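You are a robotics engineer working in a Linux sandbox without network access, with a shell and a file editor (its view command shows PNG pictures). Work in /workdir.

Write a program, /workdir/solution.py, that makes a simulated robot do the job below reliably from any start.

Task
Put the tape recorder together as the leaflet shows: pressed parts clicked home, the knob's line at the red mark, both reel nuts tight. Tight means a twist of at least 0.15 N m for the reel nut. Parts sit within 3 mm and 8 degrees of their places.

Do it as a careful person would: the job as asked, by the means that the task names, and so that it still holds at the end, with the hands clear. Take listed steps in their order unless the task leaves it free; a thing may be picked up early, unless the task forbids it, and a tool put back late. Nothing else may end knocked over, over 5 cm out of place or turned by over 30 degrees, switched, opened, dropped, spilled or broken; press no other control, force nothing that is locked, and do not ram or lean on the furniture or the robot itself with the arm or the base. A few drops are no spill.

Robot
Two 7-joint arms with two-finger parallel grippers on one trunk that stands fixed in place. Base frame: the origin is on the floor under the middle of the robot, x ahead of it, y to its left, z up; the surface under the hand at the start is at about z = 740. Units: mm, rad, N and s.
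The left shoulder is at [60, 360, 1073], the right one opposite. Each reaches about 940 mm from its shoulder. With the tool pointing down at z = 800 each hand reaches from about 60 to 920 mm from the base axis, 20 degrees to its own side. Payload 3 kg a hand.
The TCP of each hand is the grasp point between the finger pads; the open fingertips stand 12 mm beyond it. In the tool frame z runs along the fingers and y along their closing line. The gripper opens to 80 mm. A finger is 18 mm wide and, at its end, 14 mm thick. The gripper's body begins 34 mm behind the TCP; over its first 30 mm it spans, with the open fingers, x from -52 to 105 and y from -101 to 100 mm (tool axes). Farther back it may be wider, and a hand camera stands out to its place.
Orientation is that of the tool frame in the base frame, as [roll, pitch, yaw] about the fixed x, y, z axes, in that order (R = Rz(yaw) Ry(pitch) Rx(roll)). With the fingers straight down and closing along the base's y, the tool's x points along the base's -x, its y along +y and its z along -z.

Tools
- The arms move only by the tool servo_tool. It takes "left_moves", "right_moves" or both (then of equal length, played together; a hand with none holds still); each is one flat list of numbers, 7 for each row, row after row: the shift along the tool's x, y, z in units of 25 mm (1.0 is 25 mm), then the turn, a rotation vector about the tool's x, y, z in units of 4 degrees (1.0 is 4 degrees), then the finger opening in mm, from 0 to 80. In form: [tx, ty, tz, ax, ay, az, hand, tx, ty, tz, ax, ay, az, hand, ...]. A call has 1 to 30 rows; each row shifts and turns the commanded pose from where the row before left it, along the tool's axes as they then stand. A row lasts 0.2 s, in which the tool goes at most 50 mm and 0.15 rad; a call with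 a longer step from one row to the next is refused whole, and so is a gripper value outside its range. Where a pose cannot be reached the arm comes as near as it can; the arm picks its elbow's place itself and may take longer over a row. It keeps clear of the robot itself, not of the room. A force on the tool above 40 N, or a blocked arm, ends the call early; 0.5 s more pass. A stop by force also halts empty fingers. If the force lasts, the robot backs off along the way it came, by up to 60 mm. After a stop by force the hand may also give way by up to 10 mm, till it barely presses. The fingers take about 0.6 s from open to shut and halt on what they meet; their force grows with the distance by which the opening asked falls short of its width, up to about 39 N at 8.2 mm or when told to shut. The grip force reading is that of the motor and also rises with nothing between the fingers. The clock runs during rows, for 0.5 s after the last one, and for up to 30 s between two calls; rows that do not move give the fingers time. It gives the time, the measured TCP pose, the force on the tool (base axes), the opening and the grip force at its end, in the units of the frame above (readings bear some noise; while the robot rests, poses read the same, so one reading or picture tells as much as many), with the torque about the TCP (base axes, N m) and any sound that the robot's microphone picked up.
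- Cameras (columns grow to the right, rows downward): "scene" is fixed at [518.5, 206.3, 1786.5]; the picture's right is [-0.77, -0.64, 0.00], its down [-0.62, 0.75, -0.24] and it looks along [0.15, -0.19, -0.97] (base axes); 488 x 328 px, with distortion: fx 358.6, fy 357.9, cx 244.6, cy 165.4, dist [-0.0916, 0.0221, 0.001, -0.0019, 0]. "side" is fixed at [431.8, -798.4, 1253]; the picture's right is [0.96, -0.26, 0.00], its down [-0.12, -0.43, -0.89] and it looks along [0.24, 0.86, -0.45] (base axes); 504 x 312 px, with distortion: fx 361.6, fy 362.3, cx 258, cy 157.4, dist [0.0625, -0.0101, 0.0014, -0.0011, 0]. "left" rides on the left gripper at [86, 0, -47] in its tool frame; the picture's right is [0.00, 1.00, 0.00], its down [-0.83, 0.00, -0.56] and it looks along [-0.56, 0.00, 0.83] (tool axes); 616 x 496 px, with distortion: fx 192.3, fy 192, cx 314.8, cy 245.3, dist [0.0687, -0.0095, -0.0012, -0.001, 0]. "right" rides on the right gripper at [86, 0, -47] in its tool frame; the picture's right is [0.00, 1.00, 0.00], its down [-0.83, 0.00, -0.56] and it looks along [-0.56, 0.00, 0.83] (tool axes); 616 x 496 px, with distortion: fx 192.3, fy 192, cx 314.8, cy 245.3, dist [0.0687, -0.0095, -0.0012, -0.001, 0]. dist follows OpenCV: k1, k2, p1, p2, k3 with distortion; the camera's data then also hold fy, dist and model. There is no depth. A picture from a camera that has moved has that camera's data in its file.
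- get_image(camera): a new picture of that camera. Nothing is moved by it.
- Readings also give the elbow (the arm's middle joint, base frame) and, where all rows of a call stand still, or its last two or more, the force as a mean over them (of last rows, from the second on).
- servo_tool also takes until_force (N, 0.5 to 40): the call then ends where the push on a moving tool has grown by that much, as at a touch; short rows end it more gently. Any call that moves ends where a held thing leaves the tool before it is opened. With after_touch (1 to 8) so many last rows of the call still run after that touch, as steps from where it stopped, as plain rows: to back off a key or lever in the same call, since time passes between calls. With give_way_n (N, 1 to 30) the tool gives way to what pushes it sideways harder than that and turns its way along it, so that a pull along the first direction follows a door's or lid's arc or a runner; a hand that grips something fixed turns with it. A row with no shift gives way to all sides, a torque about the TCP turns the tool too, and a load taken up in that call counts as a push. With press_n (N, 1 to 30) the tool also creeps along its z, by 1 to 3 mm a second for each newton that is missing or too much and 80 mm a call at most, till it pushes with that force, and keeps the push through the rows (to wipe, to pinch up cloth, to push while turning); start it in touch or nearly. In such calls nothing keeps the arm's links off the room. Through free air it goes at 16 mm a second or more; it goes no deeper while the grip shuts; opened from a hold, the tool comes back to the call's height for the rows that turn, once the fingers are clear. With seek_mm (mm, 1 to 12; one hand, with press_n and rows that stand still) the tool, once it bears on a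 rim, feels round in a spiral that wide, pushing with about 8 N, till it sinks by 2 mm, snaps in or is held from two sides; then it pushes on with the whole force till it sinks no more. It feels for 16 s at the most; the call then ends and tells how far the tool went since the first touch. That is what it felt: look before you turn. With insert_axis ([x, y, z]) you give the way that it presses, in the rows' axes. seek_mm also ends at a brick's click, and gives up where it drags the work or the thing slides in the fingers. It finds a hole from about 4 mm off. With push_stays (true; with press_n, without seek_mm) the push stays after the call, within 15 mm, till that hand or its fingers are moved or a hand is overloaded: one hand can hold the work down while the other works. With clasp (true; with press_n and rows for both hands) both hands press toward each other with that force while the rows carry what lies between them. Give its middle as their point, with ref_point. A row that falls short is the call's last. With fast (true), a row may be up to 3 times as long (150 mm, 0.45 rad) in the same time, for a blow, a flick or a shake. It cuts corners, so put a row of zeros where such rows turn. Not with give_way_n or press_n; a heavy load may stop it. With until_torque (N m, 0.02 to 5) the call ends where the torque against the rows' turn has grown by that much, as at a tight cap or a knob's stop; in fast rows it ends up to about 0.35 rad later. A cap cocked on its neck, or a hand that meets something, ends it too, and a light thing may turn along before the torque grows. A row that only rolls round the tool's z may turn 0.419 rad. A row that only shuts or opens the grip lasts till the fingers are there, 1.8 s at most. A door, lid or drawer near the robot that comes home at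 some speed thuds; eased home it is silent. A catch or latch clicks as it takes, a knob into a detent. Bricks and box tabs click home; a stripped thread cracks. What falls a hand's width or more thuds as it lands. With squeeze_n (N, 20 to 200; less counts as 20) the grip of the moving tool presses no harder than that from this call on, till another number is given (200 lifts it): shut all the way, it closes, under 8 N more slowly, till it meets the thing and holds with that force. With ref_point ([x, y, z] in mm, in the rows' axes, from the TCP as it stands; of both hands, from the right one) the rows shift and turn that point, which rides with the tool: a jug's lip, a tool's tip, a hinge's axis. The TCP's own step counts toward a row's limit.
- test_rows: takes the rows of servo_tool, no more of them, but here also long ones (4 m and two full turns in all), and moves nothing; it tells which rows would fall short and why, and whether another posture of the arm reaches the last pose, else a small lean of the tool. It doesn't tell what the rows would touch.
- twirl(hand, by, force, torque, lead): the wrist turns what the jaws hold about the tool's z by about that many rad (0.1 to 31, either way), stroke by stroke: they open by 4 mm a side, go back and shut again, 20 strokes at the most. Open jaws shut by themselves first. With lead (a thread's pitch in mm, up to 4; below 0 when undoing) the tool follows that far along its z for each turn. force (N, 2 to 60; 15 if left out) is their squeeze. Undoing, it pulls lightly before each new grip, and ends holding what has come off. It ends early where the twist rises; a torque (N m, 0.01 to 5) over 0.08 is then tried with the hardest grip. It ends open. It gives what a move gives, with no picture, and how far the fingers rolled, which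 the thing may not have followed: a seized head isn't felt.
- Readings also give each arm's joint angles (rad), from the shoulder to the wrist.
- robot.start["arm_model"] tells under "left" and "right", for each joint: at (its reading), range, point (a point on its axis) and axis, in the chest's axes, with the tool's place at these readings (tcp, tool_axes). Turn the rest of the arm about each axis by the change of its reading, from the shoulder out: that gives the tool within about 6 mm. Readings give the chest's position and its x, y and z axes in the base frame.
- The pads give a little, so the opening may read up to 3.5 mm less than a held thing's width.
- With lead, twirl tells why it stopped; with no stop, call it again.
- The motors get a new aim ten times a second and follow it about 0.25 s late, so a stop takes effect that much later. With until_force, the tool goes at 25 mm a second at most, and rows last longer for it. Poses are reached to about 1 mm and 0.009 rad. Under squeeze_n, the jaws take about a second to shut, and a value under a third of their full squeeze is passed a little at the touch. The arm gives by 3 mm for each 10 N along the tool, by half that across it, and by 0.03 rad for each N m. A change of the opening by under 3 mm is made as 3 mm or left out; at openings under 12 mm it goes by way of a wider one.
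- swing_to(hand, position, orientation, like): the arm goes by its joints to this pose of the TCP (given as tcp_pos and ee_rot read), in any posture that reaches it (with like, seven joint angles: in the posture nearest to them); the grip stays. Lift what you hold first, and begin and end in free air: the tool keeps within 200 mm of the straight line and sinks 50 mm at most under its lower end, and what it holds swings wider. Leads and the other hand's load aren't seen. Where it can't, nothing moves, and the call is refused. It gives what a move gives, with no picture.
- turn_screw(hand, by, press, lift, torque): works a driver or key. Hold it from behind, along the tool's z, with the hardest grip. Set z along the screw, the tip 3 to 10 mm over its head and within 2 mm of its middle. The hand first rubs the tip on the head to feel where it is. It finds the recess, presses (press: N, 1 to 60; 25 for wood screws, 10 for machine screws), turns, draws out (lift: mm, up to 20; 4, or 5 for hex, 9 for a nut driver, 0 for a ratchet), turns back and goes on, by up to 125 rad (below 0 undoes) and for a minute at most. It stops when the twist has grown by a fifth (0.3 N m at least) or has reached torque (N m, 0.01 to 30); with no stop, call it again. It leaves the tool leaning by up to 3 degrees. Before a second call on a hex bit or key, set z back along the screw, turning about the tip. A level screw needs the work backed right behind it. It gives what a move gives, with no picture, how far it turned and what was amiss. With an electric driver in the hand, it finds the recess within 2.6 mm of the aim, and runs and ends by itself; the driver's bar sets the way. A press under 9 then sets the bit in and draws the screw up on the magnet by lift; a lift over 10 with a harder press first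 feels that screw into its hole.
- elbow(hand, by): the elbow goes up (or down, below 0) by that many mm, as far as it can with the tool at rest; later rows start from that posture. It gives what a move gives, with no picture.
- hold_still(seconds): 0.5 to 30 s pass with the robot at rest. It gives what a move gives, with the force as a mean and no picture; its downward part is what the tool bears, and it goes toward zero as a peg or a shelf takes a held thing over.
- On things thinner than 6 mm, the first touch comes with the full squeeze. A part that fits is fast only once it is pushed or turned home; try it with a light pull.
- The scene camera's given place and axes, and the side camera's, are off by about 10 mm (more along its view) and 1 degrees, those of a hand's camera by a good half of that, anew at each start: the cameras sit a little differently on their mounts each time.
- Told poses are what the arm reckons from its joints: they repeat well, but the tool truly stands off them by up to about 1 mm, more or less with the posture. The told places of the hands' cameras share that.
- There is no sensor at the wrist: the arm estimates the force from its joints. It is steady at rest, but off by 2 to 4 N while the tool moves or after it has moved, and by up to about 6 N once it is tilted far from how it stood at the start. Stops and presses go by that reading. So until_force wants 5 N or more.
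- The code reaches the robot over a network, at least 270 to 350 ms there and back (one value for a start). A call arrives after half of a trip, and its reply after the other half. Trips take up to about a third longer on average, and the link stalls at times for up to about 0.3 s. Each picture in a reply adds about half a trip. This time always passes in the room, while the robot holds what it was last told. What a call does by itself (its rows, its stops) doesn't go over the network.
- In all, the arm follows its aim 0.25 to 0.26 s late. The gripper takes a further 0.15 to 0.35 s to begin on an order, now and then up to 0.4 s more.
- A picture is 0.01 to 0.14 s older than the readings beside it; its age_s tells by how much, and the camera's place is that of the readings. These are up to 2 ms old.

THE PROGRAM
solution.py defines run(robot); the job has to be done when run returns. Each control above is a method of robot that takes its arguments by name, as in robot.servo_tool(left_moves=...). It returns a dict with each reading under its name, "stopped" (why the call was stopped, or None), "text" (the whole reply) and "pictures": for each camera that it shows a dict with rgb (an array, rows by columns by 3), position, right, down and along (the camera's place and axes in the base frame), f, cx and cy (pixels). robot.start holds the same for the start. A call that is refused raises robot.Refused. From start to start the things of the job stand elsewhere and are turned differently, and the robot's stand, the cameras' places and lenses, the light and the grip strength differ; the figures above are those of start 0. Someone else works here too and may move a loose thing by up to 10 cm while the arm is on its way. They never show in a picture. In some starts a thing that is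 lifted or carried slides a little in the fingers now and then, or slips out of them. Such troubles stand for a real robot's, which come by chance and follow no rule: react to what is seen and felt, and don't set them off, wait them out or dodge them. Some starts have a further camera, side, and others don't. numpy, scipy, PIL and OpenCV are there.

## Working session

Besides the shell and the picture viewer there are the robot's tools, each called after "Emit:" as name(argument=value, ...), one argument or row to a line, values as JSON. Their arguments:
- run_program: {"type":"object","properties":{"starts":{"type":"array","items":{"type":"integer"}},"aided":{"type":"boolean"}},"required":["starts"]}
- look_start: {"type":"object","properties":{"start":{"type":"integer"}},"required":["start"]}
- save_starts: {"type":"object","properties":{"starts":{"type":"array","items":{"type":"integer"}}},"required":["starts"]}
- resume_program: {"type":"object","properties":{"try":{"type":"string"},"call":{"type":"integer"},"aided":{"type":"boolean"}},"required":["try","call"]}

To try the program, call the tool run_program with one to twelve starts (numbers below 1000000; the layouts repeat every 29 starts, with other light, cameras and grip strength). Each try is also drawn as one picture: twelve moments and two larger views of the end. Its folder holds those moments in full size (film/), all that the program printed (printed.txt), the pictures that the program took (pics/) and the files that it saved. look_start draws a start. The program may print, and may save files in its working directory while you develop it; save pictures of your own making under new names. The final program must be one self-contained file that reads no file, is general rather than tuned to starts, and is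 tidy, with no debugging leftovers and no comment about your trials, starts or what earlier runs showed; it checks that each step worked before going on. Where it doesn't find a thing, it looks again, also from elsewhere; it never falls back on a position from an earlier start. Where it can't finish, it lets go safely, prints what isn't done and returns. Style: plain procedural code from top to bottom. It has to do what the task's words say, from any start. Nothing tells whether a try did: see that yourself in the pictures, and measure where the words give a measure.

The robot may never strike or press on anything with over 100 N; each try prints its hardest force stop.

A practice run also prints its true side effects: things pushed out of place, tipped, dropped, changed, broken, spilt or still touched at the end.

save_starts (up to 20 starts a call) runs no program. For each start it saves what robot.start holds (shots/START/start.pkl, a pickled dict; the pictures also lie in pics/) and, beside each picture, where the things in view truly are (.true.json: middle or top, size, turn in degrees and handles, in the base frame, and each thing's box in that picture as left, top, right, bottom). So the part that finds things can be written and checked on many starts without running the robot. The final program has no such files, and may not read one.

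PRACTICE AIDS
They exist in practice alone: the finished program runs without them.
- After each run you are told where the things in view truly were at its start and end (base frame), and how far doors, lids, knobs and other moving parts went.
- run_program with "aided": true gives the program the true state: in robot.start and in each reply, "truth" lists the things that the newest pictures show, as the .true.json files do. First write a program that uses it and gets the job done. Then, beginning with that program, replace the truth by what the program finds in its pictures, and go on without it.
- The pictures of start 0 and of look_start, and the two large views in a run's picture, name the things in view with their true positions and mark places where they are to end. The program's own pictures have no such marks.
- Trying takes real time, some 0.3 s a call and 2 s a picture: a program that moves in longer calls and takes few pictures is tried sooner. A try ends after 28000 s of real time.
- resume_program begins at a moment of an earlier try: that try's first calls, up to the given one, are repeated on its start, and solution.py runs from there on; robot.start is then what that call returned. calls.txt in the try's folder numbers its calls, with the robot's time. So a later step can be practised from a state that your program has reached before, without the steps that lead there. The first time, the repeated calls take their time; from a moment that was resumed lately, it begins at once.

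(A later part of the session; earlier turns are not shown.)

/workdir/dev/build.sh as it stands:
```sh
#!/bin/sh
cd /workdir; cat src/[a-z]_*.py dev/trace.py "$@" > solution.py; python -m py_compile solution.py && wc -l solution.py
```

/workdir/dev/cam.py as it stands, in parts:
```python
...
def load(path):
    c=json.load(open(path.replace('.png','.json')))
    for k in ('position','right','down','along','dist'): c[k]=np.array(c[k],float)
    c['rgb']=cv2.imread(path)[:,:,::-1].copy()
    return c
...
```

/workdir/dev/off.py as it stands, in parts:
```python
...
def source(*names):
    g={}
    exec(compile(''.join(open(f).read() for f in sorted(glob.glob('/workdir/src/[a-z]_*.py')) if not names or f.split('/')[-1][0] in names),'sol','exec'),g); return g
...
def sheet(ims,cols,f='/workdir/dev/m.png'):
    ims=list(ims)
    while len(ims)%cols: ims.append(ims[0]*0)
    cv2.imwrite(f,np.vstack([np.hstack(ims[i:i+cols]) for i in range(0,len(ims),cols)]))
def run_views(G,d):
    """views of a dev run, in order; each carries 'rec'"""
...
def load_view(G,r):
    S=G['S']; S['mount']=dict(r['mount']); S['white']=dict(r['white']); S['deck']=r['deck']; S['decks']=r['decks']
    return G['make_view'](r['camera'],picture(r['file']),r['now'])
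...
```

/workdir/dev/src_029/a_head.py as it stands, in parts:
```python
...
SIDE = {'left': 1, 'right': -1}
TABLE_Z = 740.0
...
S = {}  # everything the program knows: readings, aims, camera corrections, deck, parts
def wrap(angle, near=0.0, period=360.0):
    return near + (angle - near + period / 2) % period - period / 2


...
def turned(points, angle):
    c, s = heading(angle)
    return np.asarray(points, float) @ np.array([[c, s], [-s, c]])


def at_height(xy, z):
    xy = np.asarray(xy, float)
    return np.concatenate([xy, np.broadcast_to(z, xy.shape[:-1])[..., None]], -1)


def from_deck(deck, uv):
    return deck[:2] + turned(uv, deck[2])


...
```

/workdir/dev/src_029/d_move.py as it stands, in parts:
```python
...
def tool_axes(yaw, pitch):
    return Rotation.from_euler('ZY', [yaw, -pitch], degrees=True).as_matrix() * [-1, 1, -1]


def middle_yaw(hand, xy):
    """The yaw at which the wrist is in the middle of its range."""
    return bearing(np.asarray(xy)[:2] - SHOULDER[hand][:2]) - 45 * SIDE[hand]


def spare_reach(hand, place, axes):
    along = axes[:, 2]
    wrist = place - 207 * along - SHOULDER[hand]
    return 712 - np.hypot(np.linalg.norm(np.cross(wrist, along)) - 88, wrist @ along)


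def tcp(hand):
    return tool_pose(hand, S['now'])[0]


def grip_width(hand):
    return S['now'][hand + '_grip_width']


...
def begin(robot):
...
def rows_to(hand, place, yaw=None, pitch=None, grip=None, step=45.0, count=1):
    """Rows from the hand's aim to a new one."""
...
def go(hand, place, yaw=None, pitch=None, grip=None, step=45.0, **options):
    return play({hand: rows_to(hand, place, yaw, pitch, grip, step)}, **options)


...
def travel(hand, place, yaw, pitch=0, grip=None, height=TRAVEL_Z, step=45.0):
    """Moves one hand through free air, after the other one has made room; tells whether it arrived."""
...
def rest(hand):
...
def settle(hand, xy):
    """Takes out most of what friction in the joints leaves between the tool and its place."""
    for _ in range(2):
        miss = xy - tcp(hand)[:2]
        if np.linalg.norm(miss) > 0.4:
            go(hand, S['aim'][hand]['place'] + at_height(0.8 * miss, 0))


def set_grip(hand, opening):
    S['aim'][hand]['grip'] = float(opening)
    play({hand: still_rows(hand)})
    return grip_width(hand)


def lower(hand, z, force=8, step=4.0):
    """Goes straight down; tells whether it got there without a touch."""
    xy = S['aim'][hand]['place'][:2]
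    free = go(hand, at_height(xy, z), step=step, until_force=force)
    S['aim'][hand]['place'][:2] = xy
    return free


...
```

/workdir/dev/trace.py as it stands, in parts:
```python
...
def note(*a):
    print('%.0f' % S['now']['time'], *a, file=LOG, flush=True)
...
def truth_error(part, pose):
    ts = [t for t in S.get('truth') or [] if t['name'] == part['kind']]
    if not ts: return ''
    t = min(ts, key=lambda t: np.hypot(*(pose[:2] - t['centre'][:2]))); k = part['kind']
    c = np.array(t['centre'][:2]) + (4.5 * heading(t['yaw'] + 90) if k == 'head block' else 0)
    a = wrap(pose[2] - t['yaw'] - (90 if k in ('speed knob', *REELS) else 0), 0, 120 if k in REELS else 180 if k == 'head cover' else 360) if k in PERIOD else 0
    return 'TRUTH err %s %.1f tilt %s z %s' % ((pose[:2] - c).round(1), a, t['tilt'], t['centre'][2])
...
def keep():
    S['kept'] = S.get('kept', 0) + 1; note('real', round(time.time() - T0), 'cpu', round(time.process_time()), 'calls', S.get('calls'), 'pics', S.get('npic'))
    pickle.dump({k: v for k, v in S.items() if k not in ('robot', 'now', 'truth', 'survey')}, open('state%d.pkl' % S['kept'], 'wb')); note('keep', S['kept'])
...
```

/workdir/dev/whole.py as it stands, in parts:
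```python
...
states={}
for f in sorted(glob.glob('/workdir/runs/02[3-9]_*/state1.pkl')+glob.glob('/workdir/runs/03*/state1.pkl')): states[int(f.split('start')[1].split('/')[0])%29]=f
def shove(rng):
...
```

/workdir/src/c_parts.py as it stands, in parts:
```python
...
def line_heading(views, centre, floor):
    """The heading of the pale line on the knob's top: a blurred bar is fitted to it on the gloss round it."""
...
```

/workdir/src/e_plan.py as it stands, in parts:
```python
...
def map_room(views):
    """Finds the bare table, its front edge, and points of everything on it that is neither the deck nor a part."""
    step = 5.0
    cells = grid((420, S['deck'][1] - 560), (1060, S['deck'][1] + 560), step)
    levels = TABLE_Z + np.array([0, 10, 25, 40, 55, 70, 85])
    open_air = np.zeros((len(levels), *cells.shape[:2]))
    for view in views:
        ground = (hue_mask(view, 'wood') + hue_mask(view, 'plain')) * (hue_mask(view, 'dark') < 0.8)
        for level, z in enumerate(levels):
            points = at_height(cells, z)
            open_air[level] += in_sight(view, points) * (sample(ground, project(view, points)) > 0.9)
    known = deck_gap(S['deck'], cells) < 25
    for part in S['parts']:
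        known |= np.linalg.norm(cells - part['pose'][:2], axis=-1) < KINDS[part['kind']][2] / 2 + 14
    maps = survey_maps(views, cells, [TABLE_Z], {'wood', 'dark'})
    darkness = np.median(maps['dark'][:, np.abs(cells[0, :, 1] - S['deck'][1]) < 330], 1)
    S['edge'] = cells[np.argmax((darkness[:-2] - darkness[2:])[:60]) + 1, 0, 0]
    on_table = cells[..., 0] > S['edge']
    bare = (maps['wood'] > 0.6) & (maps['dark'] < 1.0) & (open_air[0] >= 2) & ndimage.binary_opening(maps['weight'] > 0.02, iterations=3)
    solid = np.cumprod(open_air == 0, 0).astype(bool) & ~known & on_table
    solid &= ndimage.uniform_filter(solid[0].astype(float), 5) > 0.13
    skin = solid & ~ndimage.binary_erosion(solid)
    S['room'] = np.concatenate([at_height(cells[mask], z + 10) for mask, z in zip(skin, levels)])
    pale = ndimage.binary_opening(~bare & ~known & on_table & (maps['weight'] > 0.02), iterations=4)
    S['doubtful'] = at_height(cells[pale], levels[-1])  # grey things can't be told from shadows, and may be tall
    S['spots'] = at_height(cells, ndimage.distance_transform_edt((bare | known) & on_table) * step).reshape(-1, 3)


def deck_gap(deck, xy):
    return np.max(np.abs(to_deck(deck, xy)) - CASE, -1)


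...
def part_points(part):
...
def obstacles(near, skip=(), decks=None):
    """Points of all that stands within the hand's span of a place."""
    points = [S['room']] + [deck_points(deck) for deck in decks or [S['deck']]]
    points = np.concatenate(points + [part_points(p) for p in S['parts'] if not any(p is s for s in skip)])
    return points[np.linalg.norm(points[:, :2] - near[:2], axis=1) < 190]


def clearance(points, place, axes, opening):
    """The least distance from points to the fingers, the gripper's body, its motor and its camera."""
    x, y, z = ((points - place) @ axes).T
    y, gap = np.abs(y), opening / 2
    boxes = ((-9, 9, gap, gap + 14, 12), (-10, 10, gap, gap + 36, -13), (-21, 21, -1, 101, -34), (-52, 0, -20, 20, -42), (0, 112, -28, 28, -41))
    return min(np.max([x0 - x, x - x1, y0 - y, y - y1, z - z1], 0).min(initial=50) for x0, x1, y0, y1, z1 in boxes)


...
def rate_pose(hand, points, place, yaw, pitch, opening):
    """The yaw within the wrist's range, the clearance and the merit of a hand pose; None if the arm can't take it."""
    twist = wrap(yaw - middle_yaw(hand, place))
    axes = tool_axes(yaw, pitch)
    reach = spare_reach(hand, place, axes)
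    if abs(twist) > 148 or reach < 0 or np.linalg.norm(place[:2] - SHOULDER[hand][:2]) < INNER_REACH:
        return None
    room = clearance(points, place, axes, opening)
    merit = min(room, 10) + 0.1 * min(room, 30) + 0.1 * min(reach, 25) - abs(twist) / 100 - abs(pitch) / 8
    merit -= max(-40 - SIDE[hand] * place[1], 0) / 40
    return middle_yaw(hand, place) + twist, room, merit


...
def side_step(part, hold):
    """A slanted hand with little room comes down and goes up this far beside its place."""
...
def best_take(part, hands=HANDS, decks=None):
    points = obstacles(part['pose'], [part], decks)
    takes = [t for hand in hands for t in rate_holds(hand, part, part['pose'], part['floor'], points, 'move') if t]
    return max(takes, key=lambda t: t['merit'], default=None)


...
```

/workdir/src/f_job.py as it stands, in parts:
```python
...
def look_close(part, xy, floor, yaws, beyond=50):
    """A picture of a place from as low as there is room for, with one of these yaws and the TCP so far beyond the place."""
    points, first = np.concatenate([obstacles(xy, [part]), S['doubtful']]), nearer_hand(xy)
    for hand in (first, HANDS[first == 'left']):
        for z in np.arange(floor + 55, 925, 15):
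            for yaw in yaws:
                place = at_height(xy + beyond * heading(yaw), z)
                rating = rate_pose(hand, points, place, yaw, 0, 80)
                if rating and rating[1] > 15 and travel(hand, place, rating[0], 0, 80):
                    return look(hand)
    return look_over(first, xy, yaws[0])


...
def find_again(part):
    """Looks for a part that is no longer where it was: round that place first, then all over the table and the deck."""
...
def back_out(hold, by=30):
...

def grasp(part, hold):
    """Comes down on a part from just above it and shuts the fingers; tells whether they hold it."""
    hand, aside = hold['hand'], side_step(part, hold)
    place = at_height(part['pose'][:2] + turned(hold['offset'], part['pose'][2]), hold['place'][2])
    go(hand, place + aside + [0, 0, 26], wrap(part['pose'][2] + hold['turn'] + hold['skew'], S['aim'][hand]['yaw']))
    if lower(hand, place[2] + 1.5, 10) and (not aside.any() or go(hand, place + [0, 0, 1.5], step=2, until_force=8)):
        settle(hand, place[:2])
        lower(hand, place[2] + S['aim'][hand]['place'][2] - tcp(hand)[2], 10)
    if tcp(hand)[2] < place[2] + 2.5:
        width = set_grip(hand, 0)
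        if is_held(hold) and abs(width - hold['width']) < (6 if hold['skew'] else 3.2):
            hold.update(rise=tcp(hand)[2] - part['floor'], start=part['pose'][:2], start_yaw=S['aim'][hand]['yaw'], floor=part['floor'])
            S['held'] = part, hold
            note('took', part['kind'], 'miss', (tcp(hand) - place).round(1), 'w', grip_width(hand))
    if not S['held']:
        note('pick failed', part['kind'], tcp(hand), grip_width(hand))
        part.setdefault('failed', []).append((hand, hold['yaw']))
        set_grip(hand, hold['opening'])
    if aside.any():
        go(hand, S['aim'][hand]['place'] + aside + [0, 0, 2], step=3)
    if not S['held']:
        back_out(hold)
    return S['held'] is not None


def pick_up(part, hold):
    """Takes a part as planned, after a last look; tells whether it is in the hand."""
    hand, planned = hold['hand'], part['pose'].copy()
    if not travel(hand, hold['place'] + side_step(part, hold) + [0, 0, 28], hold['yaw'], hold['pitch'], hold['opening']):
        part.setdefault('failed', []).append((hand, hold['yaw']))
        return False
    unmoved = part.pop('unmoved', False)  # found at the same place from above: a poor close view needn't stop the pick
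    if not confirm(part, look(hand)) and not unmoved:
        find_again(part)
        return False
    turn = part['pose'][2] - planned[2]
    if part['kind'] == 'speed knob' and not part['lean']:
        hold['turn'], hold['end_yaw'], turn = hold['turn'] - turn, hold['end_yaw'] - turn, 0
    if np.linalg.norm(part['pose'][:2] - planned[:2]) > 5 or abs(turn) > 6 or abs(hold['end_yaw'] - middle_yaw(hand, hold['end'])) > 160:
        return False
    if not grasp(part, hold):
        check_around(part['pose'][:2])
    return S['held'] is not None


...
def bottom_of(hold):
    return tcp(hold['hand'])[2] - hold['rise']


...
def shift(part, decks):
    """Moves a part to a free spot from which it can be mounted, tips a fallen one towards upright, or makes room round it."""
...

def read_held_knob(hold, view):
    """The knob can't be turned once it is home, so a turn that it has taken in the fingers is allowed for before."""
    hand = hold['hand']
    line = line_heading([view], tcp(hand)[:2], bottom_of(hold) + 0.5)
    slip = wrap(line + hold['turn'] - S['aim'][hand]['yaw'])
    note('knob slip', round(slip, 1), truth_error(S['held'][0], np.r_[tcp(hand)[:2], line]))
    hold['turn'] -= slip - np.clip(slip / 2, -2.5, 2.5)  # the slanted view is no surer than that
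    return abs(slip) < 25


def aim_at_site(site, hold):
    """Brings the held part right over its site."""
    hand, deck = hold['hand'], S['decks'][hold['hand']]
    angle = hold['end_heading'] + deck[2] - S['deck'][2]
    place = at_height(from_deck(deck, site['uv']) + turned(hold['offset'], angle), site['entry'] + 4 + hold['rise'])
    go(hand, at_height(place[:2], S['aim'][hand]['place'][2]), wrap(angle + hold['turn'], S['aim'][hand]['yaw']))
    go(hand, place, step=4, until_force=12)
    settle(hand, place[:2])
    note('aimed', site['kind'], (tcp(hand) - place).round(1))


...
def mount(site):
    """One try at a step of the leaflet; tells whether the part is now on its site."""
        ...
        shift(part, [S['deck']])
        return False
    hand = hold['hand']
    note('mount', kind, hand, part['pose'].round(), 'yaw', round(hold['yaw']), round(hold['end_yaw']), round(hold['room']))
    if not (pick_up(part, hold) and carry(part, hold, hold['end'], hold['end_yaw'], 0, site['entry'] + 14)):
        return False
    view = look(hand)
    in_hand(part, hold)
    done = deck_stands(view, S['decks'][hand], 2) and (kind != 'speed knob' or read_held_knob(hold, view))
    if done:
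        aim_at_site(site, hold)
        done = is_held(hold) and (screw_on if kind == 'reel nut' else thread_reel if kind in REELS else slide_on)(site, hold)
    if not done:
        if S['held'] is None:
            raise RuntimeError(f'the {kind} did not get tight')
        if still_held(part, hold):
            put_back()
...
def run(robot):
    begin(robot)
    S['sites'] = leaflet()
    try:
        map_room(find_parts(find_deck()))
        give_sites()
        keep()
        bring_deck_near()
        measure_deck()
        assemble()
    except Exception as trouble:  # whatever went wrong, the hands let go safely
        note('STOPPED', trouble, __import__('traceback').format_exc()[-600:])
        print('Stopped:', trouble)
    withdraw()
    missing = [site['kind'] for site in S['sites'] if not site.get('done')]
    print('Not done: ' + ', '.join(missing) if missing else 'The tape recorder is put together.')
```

```bash
cd /workdir && python - <<'EOF'
def sub(p, a, b):
    s=open(p).read(); assert s.count(a)==1,(p,a,s.count(a)); open(p,'w').write(s.replace(a,b))
F='src/f_job.py'
s=open(F).read(); a=s.index('def read_held_knob'); b=s.index('def aim_at_site')
s=s[:a]+'''def read_held_knob(part, hold, view):
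    """The knob can't be turned once it is home, so a small turn that it has taken in the fingers is allowed for before.
    Tells whether to go on: after a large turn it is set down and taken anew."""
    hand = hold['hand']
    slip = wrap(line_heading([view], tcp(hand)[:2], bottom_of(hold) + 0.5) + hold['turn'] - S['aim'][hand]['yaw'])
    note('knob slip', round(slip, 1), truth_error(part, np.r_[tcp(hand)[:2], slip + S['aim'][hand]['yaw'] - hold['turn']]))
    if abs(slip) > 8:
        return 'misfits' in part
    hold['turn'] -= 0.6 * slip  # this slanted view is about as sure as the grip
    return True


'''+s[b:]
a=s.index('def grasp'); b=s.index('def pick_up')
s=s[:a]+'''def grasp(part, hold):
    """Comes down on a part from just above it and shuts the fingers; tells whether they hold it."""
    hand, aside = hold['hand'], side_step(part, hold)
    place = at_height(part['pose'][:2] + turned(hold['offset'], part['pose'][2]), hold['place'][2])
    go(hand, place + aside + [0, 0, 26], wrap(part['pose'][2] + hold['turn'] + hold['skew'], S['aim'][hand]['yaw']))
    if lower(hand, place[2] + 1.5, 10) and (not aside.any() or go(hand, place + [0, 0, 1.5], step=2, until_force=8)):
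        settle(hand, place[:2])
        lower(hand, place[2] + S['aim'][hand]['place'][2] - tcp(hand)[2], 10)
    width = set_grip(hand, 0) if tcp(hand)[2] < place[2] + 2.5 else 0
    held = width > 3 and abs(width - hold['width']) < (6 if hold['skew'] else 3.2)
    note('took' if held else 'pick failed', part['kind'], 'miss', (tcp(hand) - place).round(1), 'w', grip_width(hand), aside)
    if held:
        hold.update(rise=tcp(hand)[2] - part['floor'], start=part['pose'][:2], start_yaw=S['aim'][hand]['yaw'], floor=part['floor'])
        S['held'] = part, hold
    else:
        part.setdefault('failed', []).append((hand, hold['yaw']))
    if aside.any():
        set_grip(hand, 0 if held else hold['opening'])
        go(hand, S['aim'][hand]['place'] + aside + [0, 0, 2], step=3)
    if not held:
        back_out(hold)
    return held


'''+s[b:]
open(F,'w').write(s)
sub(F,"read_held_knob(hold, view))","read_held_knob(part, hold, view))")
EOF
cat > dev/q2.py <<'EOF'
from off import *
import os
G=source(*'abcdef'); S=G['S']; G['note']=lambda *a:None
ims=[]
for d in sorted(glob.glob('/workdir/runs/029_*')):
    R=run_views(G,d); V=[load_view(G,r) for r in R[:12]]; st=pickle.load(open(d+'/state1.pkl','rb')); S.update(st)
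    G['map_room'](V)
    im=np.full((330,570,3),255,np.uint8); px=lambda p:((S['deck'][1]+570-p[1])/2,(1070-p[0])/2)
    for P,c,r in ((S['spots'][S['spots'][:,2]>0],(200,230,240),1),(S['doubtful'],(255,150,0),1),(S['room'],(0,0,255),1)):
        for p in P: cv2.circle(im,tuple(int(x) for x in px(p)),r,c,-1)
    for p in S['parts']: cv2.circle(im,tuple(int(x) for x in px(p['pose'])),int(G['KINDS'][p['kind']][2]/4),(0,0,0),1)
    cv2.putText(im,d[-3:],(2,14),0,.5,(0,0,0)); ims.append(im)
sheet(ims,3)
EOF
cd dev && python q2.py
```

```text
(no output)
```

View /workdir/dev/m.png

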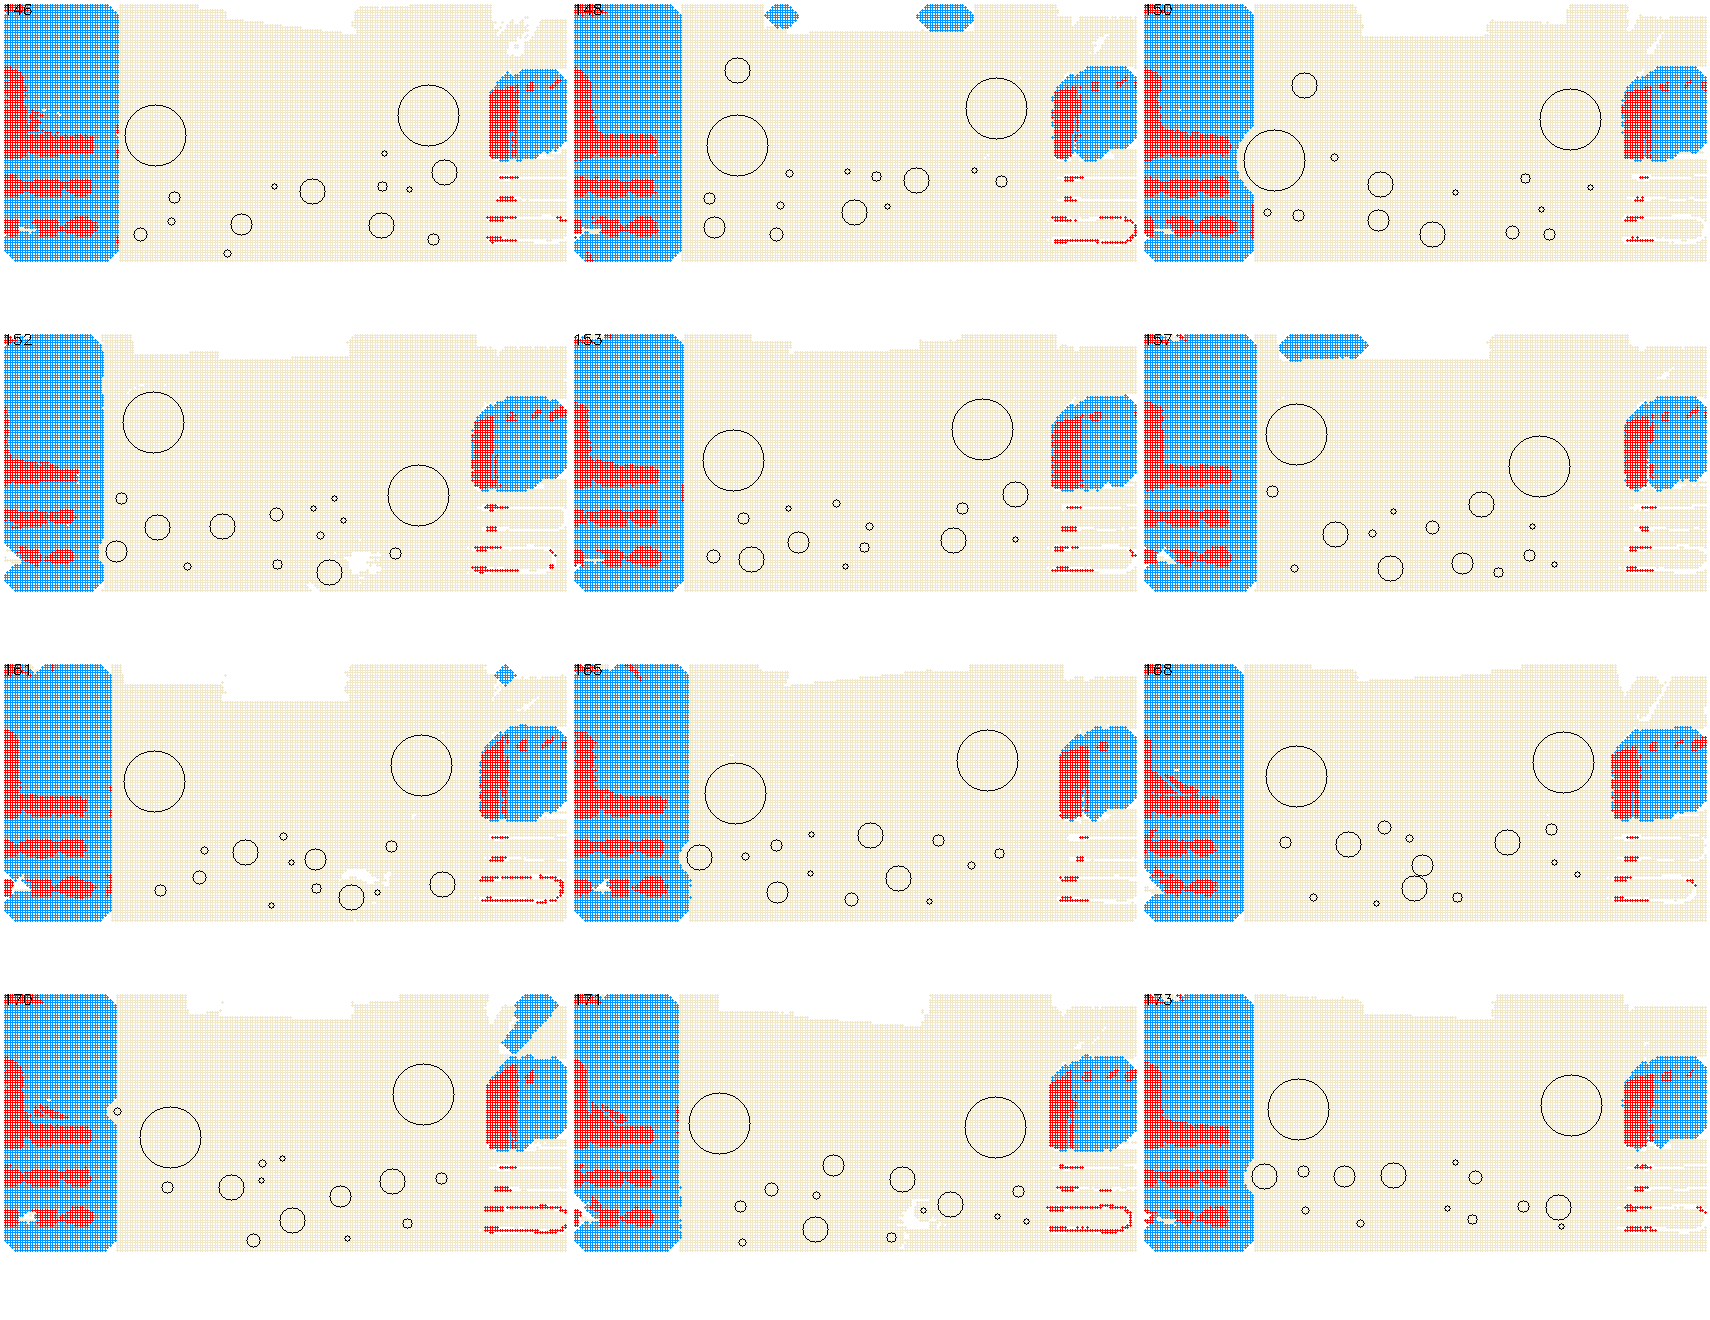

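```bash
cd /workdir && sed -i "s/at_height(cells\[pale\], levels\[-1\])/at_height(cells[pale], TABLE_Z + 70)/" src/e_plan.py && cat > dev/q3.py <<'EOF'
"""which wall cases have a plan"""
from off import *
G=source(*'abcdef'); S=G['S']; G['note']=lambda *a:None
for d in ('150','153','168'):
  for side in (1,-1):
    for v in (-85,-30,30):
      row=[]
      for gap in (7.5,9,10.5,12,14,17,21):
        S.clear(); S.update(pickle.load(open('/workdir/runs/029_start%s/state2.pkl'%d,'rb')))
        part=[p for p in S['parts'] if p['kind']=='roller cap'][0]; S['parts']=[part]
        part['pose']=np.r_[G['from_deck'](S['deck'],(side*(145+gap),v)),0]
        ts=next((t for t in G['loose_takes'](part) if t),None)
        if ts: t=max(ts,key=lambda t:t['merit']); row.append('%s%d/%.0f/%.1f'%(t['hand'][0],t['pitch'],np.linalg.norm(t['offset']),t['room']))
        else: row.append('-')
      print(d,side,v,*['%-14s'%r for r in row])
EOF
cd dev; python q3.py
```

```text
150 1 -85 -              -              -              -              l-34/10/1.6    l-34/10/2.8    l-30/5/2.6    
150 1 -30 -              -              r-45/10/2.1    r-34/10/2.3    r-45/5/1.8     r-38/5/2.9     r24/5/2.3     
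150 1 30 -              -              r-45/10/2.1    r-34/10/2.3    r-45/5/1.8     r-30/5/2.3     r-30/5/4.2    
150 -1 -85 -              -              l-34/10/3.7    l-34/10/3.7    l-30/5/3.1     l-30/5/3.7     l-30/0/3.4    
150 -1 -30 l-38/10/2.1    l-45/5/1.5     l-38/5/1.7     l-38/5/2.7     l-38/5/3.9     l-38/5/5.7     l24/5/2.3     
150 -1 30 l-34/10/2.3    l-45/5/1.5     l-38/5/1.7     l-30/5/2.1     l-30/5/3.1     l-30/5/4.6     l-30/0/3.4    
153 1 -85 l-34/10/2.3    l-34/10/3.5    l-34/10/3.6    l-30/5/2.0     l-30/5/3.0     l-30/5/3.5     l-30/0/3.4    
153 1 -30 -              -              -              -              -              r-45/10/2.1    r24/5/2.3     
153 1 30 -              -              -              -              r-45/10/1.7    r-45/5/1.9     r24/5/2.3     
153 -1 -85 l-34/10/2.3    l-34/10/3.5    l-38/5/1.7     l-30/5/2.0     l-30/5/3.0     l-30/5/4.4     l-30/0/3.4    
153 -1 -30 l-38/10/2.0    l-38/10/2.9    l-38/5/1.7     l-38/5/2.6     l-38/5/3.8     l-38/5/5.7     l24/5/2.3     
153 -1 30 l-34/10/2.3    l-34/10/3.5    l-38/5/1.7     l-30/5/2.0     l-30/5/3.0     l-30/5/4.5     l-30/0/3.4    
168 1 -85 -              -              -              l-30/5/2.2     l-30/5/3.2     l-30/0/1.5     l-30/0/3.5    
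168 1 -30 -              -              -              -              -              -              r24/5/2.4     
168 1 30 -              -              r-45/10/2.2    r-34/10/2.4    r-45/5/1.9     r-30/5/2.4     r-30/5/4.3    
168 -1 -85 l-34/10/2.5    l-45/5/1.6     l-38/5/1.8     l-30/5/2.2     l-30/5/3.2     l-30/0/1.5     l-30/0/3.5    
168 -1 -30 l-38/10/2.2    l-45/5/1.6     l-38/5/1.8     l-38/5/2.7     l-38/5/4.0     l-38/5/5.8     l24/5/2.4     
168 -1 30 l-34/10/2.5    l-45/5/1.6     l-38/5/1.8     l-30/5/2.2     l-30/5/3.2     l-30/0/1.5     l-30/0/3.5    
```

```bash
cd /workdir && cat > dev/x_twist.py <<'EOF'
def _run(robot):
    begin(robot)
    for hand in ('right',):
        rest(hand)
        for x, y in ((630, -60), (680, -90), (740, -60), (640, -160), (660, 0), (700,-250)):
            out = []
            for pitch in (0, -34, -45):
                ok = None
                for twist in range(140, 185, 5):
                    keep_aim = dict(S['aim'][hand]); place = np.array([x, y, 757.]); yaw = middle_yaw(hand, place) + SIDE[hand] * twist
                    rows = rows_to(hand, at_height(place[:2], 885), yaw, pitch) if 0 else []
                    old = S['aim'][hand]; a0 = old['axes']; last = old['place']
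                    for k in np.linspace(0, 1, 9)[1:]:
                        p = last if 0 else old['place'] + k * (at_height(place[:2], 885) - old['place']); a = tool_axes(old['yaw'] + k * (yaw - old['yaw']), k * pitch)
                        rows.append([*((p - last) @ a0 / 25), *(Rotation.from_matrix(a0.T @ a).as_rotvec(degrees=True) / 4), 80]); last, a0 = p, a
                    rows.append([*((place - last) @ a0 / 25), 0, 0, 0, 80])
                    r = robot.test_rows(**{hand + '_moves': [float(v) for row in rows for v in row]})
                    note(x, y, pitch, twist, r['text'][:300])
                    if 'short' in r['text'] and 'no row' not in r['text'].lower(): break
                    ok = twist
                out.append(ok)
            print(hand, x, y, 'need', round(middle_yaw(hand, place) + 90), 'spare', round(spare_reach(hand, place, tool_axes(-90, -34))), out)
EOF
dev/build.sh dev/x_twist.py
```

```text
1856 solution.py
```

Emit:
run_program(
  starts=[0],
  aided=true,
)

```text
start 0: the program ran to its end; ended at 65 s after 163 calls; force stops 0; side effects: none; picture: runs/031_start0/film.png
truly, at the start (base frame, mm): tape recorder middle [866.0, 5.0, 792.0], turned -90.0 degrees; reel platter middle [691.0, -43.0, 745.0], turned -36.0 degrees; full reel middle [833.0, -277.0, 746.0], turned -97.0 degrees; guide roller middle [685.0, 209.0, 747.0], turned 65.0 degrees; reel platter middle [703.0, -215.0, 745.0], turned -100.0 degrees; empty reel middle [804.0, 255.0, 746.0], turned -88.0 degrees; guide roller middle [591.0, 158.0, 747.0], turned -150.0 degrees; pinch roller middle [558.0, 324.0, 747.0], turned -41.0 degrees; reel nut middle [607.0, 220.0, 748.0], turned 66.0 degrees; reel nut middle [581.0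, -195.0, 748.0], turned 108.0 degrees; roller cap middle [687.0, -301.0, 746.0], turned -9.0 degrees; roller cap middle [691.0, -346.0, 746.0], turned 77.0 degrees; roller cap middle [710.0, 18.0, 746.0], turned 180.0 degrees; head block middle [691.0, 136.0, 749.0], turned 115.0 degrees; head cover middle [618.0, 30.0, 752.0], turned -6.0 degrees; speed knob middle [582.0, -42.0, 748.0], turned 68.0 degrees
truly, at the end (base frame, mm): tape recorder middle [866.0, 5.0, 792.0], turned -90.0 degrees; reel platter middle [691.0, -43.0, 745.0], turned -36.0 degrees; full reel middle [833.0, -277.0, 746.0], turned -97.0 degrees; guide roller middle [685.0, 209.0, 747.0], turned 65.0 degrees; reel platter middle [703.0, -215.0, 745.0], turned -100.0 degrees; empty reel middle [804.0, 255.0, 746.0], turned -88.0 degrees; guide roller middle [591.0, 158.0, 747.0], turned -150.0 degrees; pinch roller middle [558.0, 324.0, 747.0], turned -41.0 degrees; reel nut middle [607.0, 220.0, 748.0], turned 66.0 degrees; reel nut middle [581.0, -195.0, 748.0], turned 108.0 degrees; roller cap middle [687.0, -301.0, 746.0], turned -9.0 degrees; roller cap middle [691.0, -346.0, 746.0], turned 77.0 degrees; roller cap middle [710.0, 18.0, 746.0], turned 180.0 degrees; head block middle [691.0, 136.0, 749.0], turned 115.0 degrees; head cover middle [618.0, 30.0, 752.0], turned -6.0 degrees; speed knob middle [582.0, -42.0, 748.0], turned 68.0 degrees
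right 630 -60 need 163 spare 177 [180, 180, 180]
right 680 -90 need 159 spare 140 [180, 180, 180]
right 740 -60 need 159 spare 76 [180, 180, 180]
right 640 -160 need 154 spare 192 [180, 180, 180]
right 660 0 need 166 spare 128 [180, 180, 180]
right 700 -250 need 145 spare 142 [180, 180, 180]
```

```bash
cd /workdir && grep '^[0-9]* 680 -90' runs/031_start0/log.txt | cut -c1-260 | head -27; python - <<'EOF'
import pickle
s=pickle.load(open('/workdir/shots/0/start.pkl','rb')); print([ (j['range']) for j in s['arm_model']['right']['joints']] if 'joints' in s['arm_model']['right'] else s['arm_model']['right'])
EOF
```

```text
4 680 -90 0 140 every row is in reach
4 680 -90 0 145 every row is in reach
4 680 -90 0 150 every row is in reach
4 680 -90 0 155 every row is in reach
4 680 -90 0 160 every row is in reach
4 680 -90 0 165 every row is in reach
4 680 -90 0 170 every row is in reach
4 680 -90 0 175 every row is in reach
4 680 -90 0 180 every row is in reach
4 680 -90 -34 140 every row is in reach
4 680 -90 -34 145 every row is in reach
4 680 -90 -34 150 every row is in reach
4 680 -90 -34 155 every row is in reach
4 680 -90 -34 160 every row is in reach
4 680 -90 -34 165 every row is in reach
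4 680 -90 -34 170 every row is in reach
4 680 -90 -34 175 every row is in reach
4 680 -90 -34 180 every row is in reach
4 680 -90 -45 140 every row is in reach
4 680 -90 -45 145 every row is in reach
4 680 -90 -45 150 every row is in reach
4 680 -90 -45 155 every row is in reach
4 680 -90 -45 160 every row is in reach
4 680 -90 -45 165 every row is in reach
4 680 -90 -45 170 every row is in reach
4 680 -90 -45 175 every row is in reach
4 680 -90 -45 180 every row is in reach
{'at': [0.25011, 0.07959, 0.085, 1.9991, -0.00768, 1.06273, 0.33842], 'range': [[-2.86234, 2.86234], [-1.72788, 1.72788], [-2.86234, 2.86234], [0.10472, 3.03687], [-2.86234, 2.86234], [-0.57596, 3.12414], [-3.64774, 2.07694]], 'point': [[60.0, -360.0, 0.0], [60.0, -360.0, 0.0], [84.4, -353.8, 315.0], [162.0, -326.7, 308.5], [516.6, -202.5, 193.9], [516.6, -202.5, 193.9], [599.6, -173.3, 86.9]], 'axis': [[0.0, 0.0, 1.0], [-0.2475, 0.9689, 0.0], [0.0771, 0.0197, 0.9968], [-0.3286, 0.9445, 0.0068], [0.8243, 0.2902, -0.4861], [-0.332, 0.9433, 0.0001], [0.0003, 0.0002, -1.0]], 'slides': [False, False, False, False, False, False, False], 'tcp': [599.7, -173.3, -13.1], 'tool_axes': [[-1.0, 0.0, -0.0003], [0.0, 1.0, 0.0002], [0.0003, 0.0002, -1.0]]}
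```

```bash
cd /workdir && python - <<'EOF'
def sub(p, a, b):
    s=open(p).read(); assert s.count(a)==1,(p,a,s.count(a)); open(p,'w').write(s.replace(a,b))
E='src/e_plan.py'
sub(E,"if abs(twist) > 148 or reach < 0","if abs(twist) > (148 if pitch > -30 else 160) or reach < 0")
sub(E,"    merit -= max(-40 - SIDE[hand] * place[1], 0) / 40\n","    merit -= max(-40 - SIDE[hand] * place[1], 0) / 40 + max(abs(twist) - 148, 0) / 4\n")
EOF
cd dev; python q3.py | grep ' 1 '; cd ..; cat > dev/x_wall.py <<'EOF'
RNG = np.random.default_rng()
def true_near(kind, xy):
    return min([t for t in S['truth'] or [] if t['name'] == kind], key=lambda t: np.hypot(*(xy - t['centre'][:2])), default=None)
def assemble():
    for site in S['sites'][1:2]:
        site['done'] = any(mount(site) for _ in range(16))
    keep()
    caps = [p for p in S['parts'] if p['kind'] == 'roller cap']; t0 = S['now']['time']; k = 0
    while S['now']['time'] < t0 + 750 and caps:
        k += 1; side = (1, -1, 1)[k % 3]; part = min(caps, key=lambda p: np.linalg.norm(p['pose'][:2] - from_deck(S['deck'], (side * 170, -40))))
        hold = None if part['lean'] else best_take(part)
        if not hold or hold['room'] < 2 or not pick_up(part, hold):
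            if not hold or hold['room'] < 2: caps = [c for c in caps if c is not part]
            continue
        hand = hold['hand']
        for _ in range(50):
            gap = RNG.uniform(8, 13); spot = from_deck(S['deck'], (side * (145 + gap), RNG.uniform(-90, 10)))
            if min(np.linalg.norm(part_points(p)[:, :2] - spot, axis=1).min() for p in S['parts'] if p is not part and p['floor'] == TABLE_Z) > 20: break
        y = wrap(90, middle_yaw(hand, spot), 180); z = 815
        while clearance(obstacles(spot, [part]), at_height(spot, z + hold['rise']), tool_axes(y, 0), hold['opening']) < 4: z += 3
        travel(hand, at_height(spot, z + hold['rise']), y, 0, height=885, step=36)
        set_grip(hand, hold['opening']); go(hand, S['aim'][hand]['place'] + [0, 0, 20]); S['held'] = None
        part.update(pose=np.r_[spot, 0], fell=True, failed=[], spots=[])
        try:
            find_again(part); t = true_near('roller cap', spot)
            note('WALL', side, 'true gap', t and round(deck_gap(S['deck'], np.array(t['centre'][:2])), 1), t and t['tilt'], 'mine', round(deck_gap(S['deck'], part['pose'][:2]), 1), part['lean'])
            for n in range(6):
                if deck_gap(S['deck'], part['pose'][:2]) > 40: break
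                shift(part, [S['deck']])
            note('WALL done', n, round(deck_gap(S['deck'], part['pose'][:2])), part['lean'])
        except RuntimeError as e:
            note('WALL FAILED', e); caps = [c for c in caps if c is not part]
            if S['held']: raise
EOF
dev/build.sh dev/x_wall.py
```

```text
150 1 -85 r-34/10/2.3    r-34/10/3.6    r-34/10/4.2    r-30/5/2.1     r-30/5/3.1     r-30/5/2.1     r-30/0/3.4    
150 1 -30 r-38/10/2.1    r-45/5/1.5     r-38/5/1.7     r-38/5/2.7     r-38/5/3.9     r-38/5/5.7     r24/5/2.3     
150 1 30 r-34/10/2.3    r-45/5/1.5     r-38/5/1.7     r-30/5/2.1     r-30/5/3.1     r-30/5/4.6     r-30/0/3.4    
153 1 -85 l-34/10/2.3    l-34/10/3.5    l-34/10/3.6    l-30/5/2.0     l-30/5/3.0     l-30/5/3.5     l-30/0/3.4    
153 1 -30 -              -              r-45/10/2.4    r-34/10/2.7    r-45/5/2.2     r-38/5/3.2     r24/5/2.3     
153 1 30 r-34/10/2.3    r-34/10/3.5    r-38/5/1.7     r-30/5/2.0     r-30/5/3.0     r-30/5/2.5     r-30/0/3.4    
168 1 -85 -              -              r-45/10/2.2    l-30/5/2.2     l-30/5/3.2     l-30/0/1.5     l-30/0/3.5    
168 1 -30 -              r-38/10/3.1    r-38/10/4.0    r-34/10/2.4    r-38/5/4.0     r-38/5/5.8     r24/5/2.4     
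168 1 30 r-34/10/2.5    r-45/5/1.6     r-38/5/1.8     r-30/5/2.2     r-30/5/3.2     r-30/0/1.5     r-30/0/3.5    
1867 solution.py
```

Emit:
run_program(
  starts=[157,150,153,146],
  aided=true,
)

```text
start 157: the program ran to its end; ended at 482 s after 223 calls; force stops 0; side effects: none; picture: runs/032_start157/film.png
truly, at the start (base frame, mm): tape recorder middle [876.0, 19.0, 792.0], turned -90.0 degrees; reel platter middle [661.0, 199.0, 745.0], turned 172.0 degrees; full reel middle [797.0, -211.0, 746.0], turned -83.0 degrees; guide roller middle [662.0, 126.0, 747.0], turned 128.0 degrees; reel platter middle [722.0, -93.0, 745.0], turned -90.0 degrees; empty reel middle [861.0, 277.0, 746.0], turned -82.0 degrees; guide roller middle [591.0, 281.0, 747.0], turned -14.0 degrees; pinch roller middle [675.0, 5.0, 747.0], turned -37.0 degrees; reel nut middle [746.0, 324.0, 748.0], turned 169.0 degrees; reel nut middle [618.0, -190.0, 748.0], turned -37.0 degrees; roller cap middle [706.0, 82.0, 746.0], turned 123.0 degrees; roller cap middle [678.0, -195.0, 746.0], turned -151.0 degrees; roller cap middle [600.0, -239.0, 746.0], turned -13.0 degrees; head block middle [602.0, -51.0, 749.0], turned -156.0 degrees; head cover middle [592.0, 88.0, 752.0], turned 163.0 degrees; speed knob middle [585.0, -127.0, 748.0], turned -159.0 degrees
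truly, at the end (base frame, mm): tape recorder middle [711.0, 19.0, 792.0], turned -89.0 degrees; reel platter middle [680.0, 245.0, 745.0], turned 92.0 degrees; full reel middle [797.0, -211.0, 746.0], turned -83.0 degrees; guide roller middle [716.0, 275.0, 747.0], turned -151.0 degrees; reel platter middle [696.0, -236.0, 745.0], turned 70.0 degrees; empty reel middle [861.0, 277.0, 746.0], turned -82.0 degrees; guide roller middle [591.0, 281.0, 747.0], turned -14.0 degrees; pinch roller middle [749.0, 225.0, 747.0], turned -136.0 degrees; reel nut middle [746.0, 324.0, 748.0], turned 169.0 degrees; reel nut middle [618.0, -190.0, 748.0], turned -37.0 degrees; roller cap middle [758.0, 253.0, 746.0], turned 13.0 degrees; roller cap middle [678.0, -195.0, 746.0], turned -151.0 degrees; roller cap middle [600.0, -239.0, 746.0], turned -13.0 degrees; head block middle [621.0, -269.0, 749.0], turned -90.0 degrees; head cover middle [601.0, 225.0, 752.0], turned -130.0 degrees; speed knob middle [626.0, 96.0, 822.0], turned -88.0 degrees
Stopped: 'end_yaw'
Not done: head block, head cover, pinch roller, guide roller, guide roller, roller cap, roller cap, roller cap, reel platter, reel platter, full reel, empty reel, reel nut, reel nut

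start 150: the program ran to its end; ended at 473 s after 213 calls; force stops 0; side effects: none; picture: runs/032_start150/film.png
truly, at the start (base frame, mm): tape recorder middle [864.0, 65.0, 792.0], turned -89.0 degrees; reel platter middle [899.0, 307.0, 745.0], turned 148.0 degrees; full reel middle [830.0, -227.0, 746.0], turned -122.0 degrees; guide roller middle [755.0, 248.0, 747.0], turned -53.0 degrees; reel platter middle [601.0, 49.0, 745.0], turned 105.0 degrees; empty reel middle [749.0, 368.0, 746.0], turned 177.0 degrees; guide roller middle [646.0, 380.0, 747.0], turned 155.0 degrees; pinch roller middle [605.0, -110.0, 747.0], turned 83.0 degrees; reel nut middle [640.0, 319.0, 748.0], turned 113.0 degrees; reel nut middle [602.0, -185.0, 748.0], turned -71.0 degrees; roller cap middle [696.0, -266.0, 746.0], turned -168.0 degrees; roller cap middle [651.0, -168.0, 746.0], turned -136.0 degrees; roller cap middle [684.0, 5.0, 746.0], turned -18.0 degrees; head block middle [633.0, 157.0, 749.0], turned 81.0 degrees; head cover middle [702.0, 154.0, 752.0], turned -130.0 degrees; speed knob middle [712.0, -136.0, 748.0], turned 31.0 degrees
truly, at the end (base frame, mm): tape recorder middle [709.0, 64.0, 792.0], turned -90.0 degrees; reel platter middle [899.0, 307.0, 745.0], turned 148.0 degrees; full reel middle [830.0, -227.0, 746.0], turned -122.0 degrees; guide roller middle [779.0, 271.0, 747.0], turned -143.0 degrees; reel platter middle [709.0, -185.0, 745.0], turned 125.0 degrees; empty reel middle [749.0, 368.0, 746.0], turned 177.0 degrees; guide roller middle [646.0, 380.0, 747.0], turned 155.0 degrees; pinch roller middle [604.0, -140.0, 747.0], turned 43.0 degrees; reel nut middle [640.0, 319.0, 748.0], turned 113.0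 degrees; reel nut middle [625.0, -260.0, 748.0], turned -72.0 degrees; roller cap middle [696.0, -266.0, 746.0], turned -168.0 degrees; roller cap middle [651.0, -168.0, 746.0], turned -136.0 degrees; roller cap middle [595.0, -215.0, 746.0], turned -119.0 degrees; head block middle [601.0, 266.0, 749.0], turned 51.0 degrees; head cover middle [686.0, 270.0, 752.0], turned 165.0 degrees; speed knob middle [626.0, 142.0, 822.0], turned -90.0 degrees
Stopped: 'end_yaw'
Not done: head block, head cover, pinch roller, guide roller, guide roller, roller cap, roller cap, roller cap, reel platter, reel platter, full reel, empty reel, reel nut, reel nut

start 153: the program ran to its end; ended at 506 s after 234 calls; force stops 0; side effects: none; picture: runs/032_start153/film.png
truly, at the start (base frame, mm): tape recorder middle [894.0, 115.0, 792.0], turned -88.0 degrees; reel platter middle [610.0, 322.0, 745.0], turned -110.0 degrees; full reel middle [870.0, -140.0, 746.0], turned -155.0 degrees; guide roller middle [676.0, 86.0, 747.0], turned -10.0 degrees; reel platter middle [649.0, -83.0, 745.0], turned -74.0 degrees; empty reel middle [808.0, 358.0, 746.0], turned -90.0 degrees; guide roller middle [723.0, 152.0, 747.0], turned -104.0 degrees; pinch roller middle [617.0, 398.0, 747.0], turned 99.0 degrees; reel nut middle [692.0, 338.0, 748.0], turned -132.0 degrees; reel nut middle [714.0, -100.0, 748.0], turned 76.0 degrees; roller cap middle [651.0, -206.0, 746.0], turned 22.0 degrees; roller cap middle [713.0, 247.0, 746.0], turned -58.0 degrees; roller cap middle [597.0, 132.0, 746.0], turned -75.0 degrees; head block middle [640.0, 226.0, 749.0], turned -80.0 degrees; head cover middle [742.0, -206.0, 752.0], turned -57.0 degrees; speed knob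 middle [635.0, 96.0, 748.0], turned -106.0 degrees
truly, at the end (base frame, mm): tape recorder middle [709.0, 113.0, 792.0], turned -90.0 degrees; reel platter middle [610.0, 322.0, 745.0], turned -110.0 degrees; full reel middle [870.0, -140.0, 746.0], turned -155.0 degrees; guide roller middle [771.0, -100.0, 747.0], turned 40.0 degrees; reel platter middle [700.0, -150.0, 745.0], turned -144.0 degrees; empty reel middle [808.0, 358.0, 746.0], turned -90.0 degrees; guide roller middle [656.0, 375.0, 747.0], turned -94.0 degrees; pinch roller middle [617.0, 398.0, 747.0], turned 99.0 degrees; reel nut middle [692.0, 338.0, 748.0], turned -132.0 degrees; reel nut middle [714.0, -100.0, 748.0], turned 76.0 degrees; roller cap middle [651.0, -206.0, 746.0], turned 22.0 degrees; roller cap middle [741.0, 399.0, 746.0], turned -38.0 degrees; roller cap middle [660.0, -129.0, 746.0], turned -55.0 degrees; head block middle [696.0, 382.0, 749.0], turned -60.0 degrees; head cover middle [742.0, -206.0, 752.0], turned -57.0 degrees; speed knob middle [625.0, 191.0, 822.0], turned -89.0 degrees
Stopped: 'end_yaw'
Not done: head block, head cover, pinch roller, guide roller, guide roller, roller cap, roller cap, roller cap, reel platter, reel platter, full reel, empty reel, reel nut, reel nut

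start 146: the program ran to its end; ended at 418 s after 194 calls; force stops 0; side effects: none; picture: runs/032_start146/film.png
truly, at the start (base frame, mm): tape recorder middle [883.0, 26.0, 792.0], turned -97.0 degrees; reel platter middle [687.0, -28.0, 745.0], turned 81.0 degrees; full reel middle [838.0, -261.0, 746.0], turned -91.0 degrees; guide roller middle [626.0, 254.0, 747.0], turned -25.0 degrees; reel platter middle [620.0, -167.0, 745.0], turned 149.0 degrees; empty reel middle [799.0, 283.0, 746.0], turned -74.0 degrees; guide roller middle [564.0, 141.0, 747.0], turned -174.0 degrees; pinch roller middle [600.0, 316.0, 747.0], turned 28.0 degrees; reel nut middle [674.0, 248.0, 748.0], turned 142.0 degrees; reel nut middle [590.0, -270.0, 748.0], turned 162.0 degrees; roller cap middle [697.0, 49.0, 746.0], turned -88.0 degrees; roller cap middle [764.0, -174.0, 746.0], turned -102.0 degrees; roller cap middle [692.0, -224.0, 746.0], turned 145.0 degrees; head block middle [616.0, 112.0, 749.0], turned -74.0 degrees; head cover middle [726.0, -293.0, 752.0], turned -157.0 degrees; speed knob middle [698.0, -167.0, 748.0], turned 93.0 degrees
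truly, at the end (base frame, mm): tape recorder middle [709.0, 29.0, 792.0], turned -91.0 degrees; reel platter middle [690.0, 297.0, 745.0], turned 141.0 degrees; full reel middle [838.0, -261.0, 746.0], turned -91.0 degrees; guide roller middle [626.0, 254.0, 747.0], turned -25.0 degrees; reel platter middle [620.0, -178.0, 745.0], turned -140.0 degrees; empty reel middle [799.0, 283.0, 746.0], turned -74.0 degrees; guide roller middle [600.0, 271.0, 747.0], turned -155.0 degrees; pinch roller middle [600.0, 316.0, 747.0], turned 28.0 degrees; reel nut middle [674.0, 248.0, 748.0], turned 142.0 degrees; reel nut middle [590.0, -270.0, 748.0], turned 162.0 degrees; roller cap middle [811.0, -177.0, 746.0], turned 16.0 degrees; roller cap middle [765.0, -177.0, 746.0], turned -53.0 degrees; roller cap middle [692.0, -224.0, 746.0], turned 145.0 degrees; head block middle [637.0, -241.0, 749.0], turned -120.0 degrees; head cover middle [726.0, -293.0, 752.0], turned -157.0 degrees; speed knob middle [626.0, 108.0, 822.0], turned -92.0 degrees
Stopped: 'end_yaw'
Not done: head block, head cover, pinch roller, guide roller, guide roller, roller cap, roller cap, roller cap, reel platter, reel platter, full reel, empty reel, reel nut, reel nut
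```

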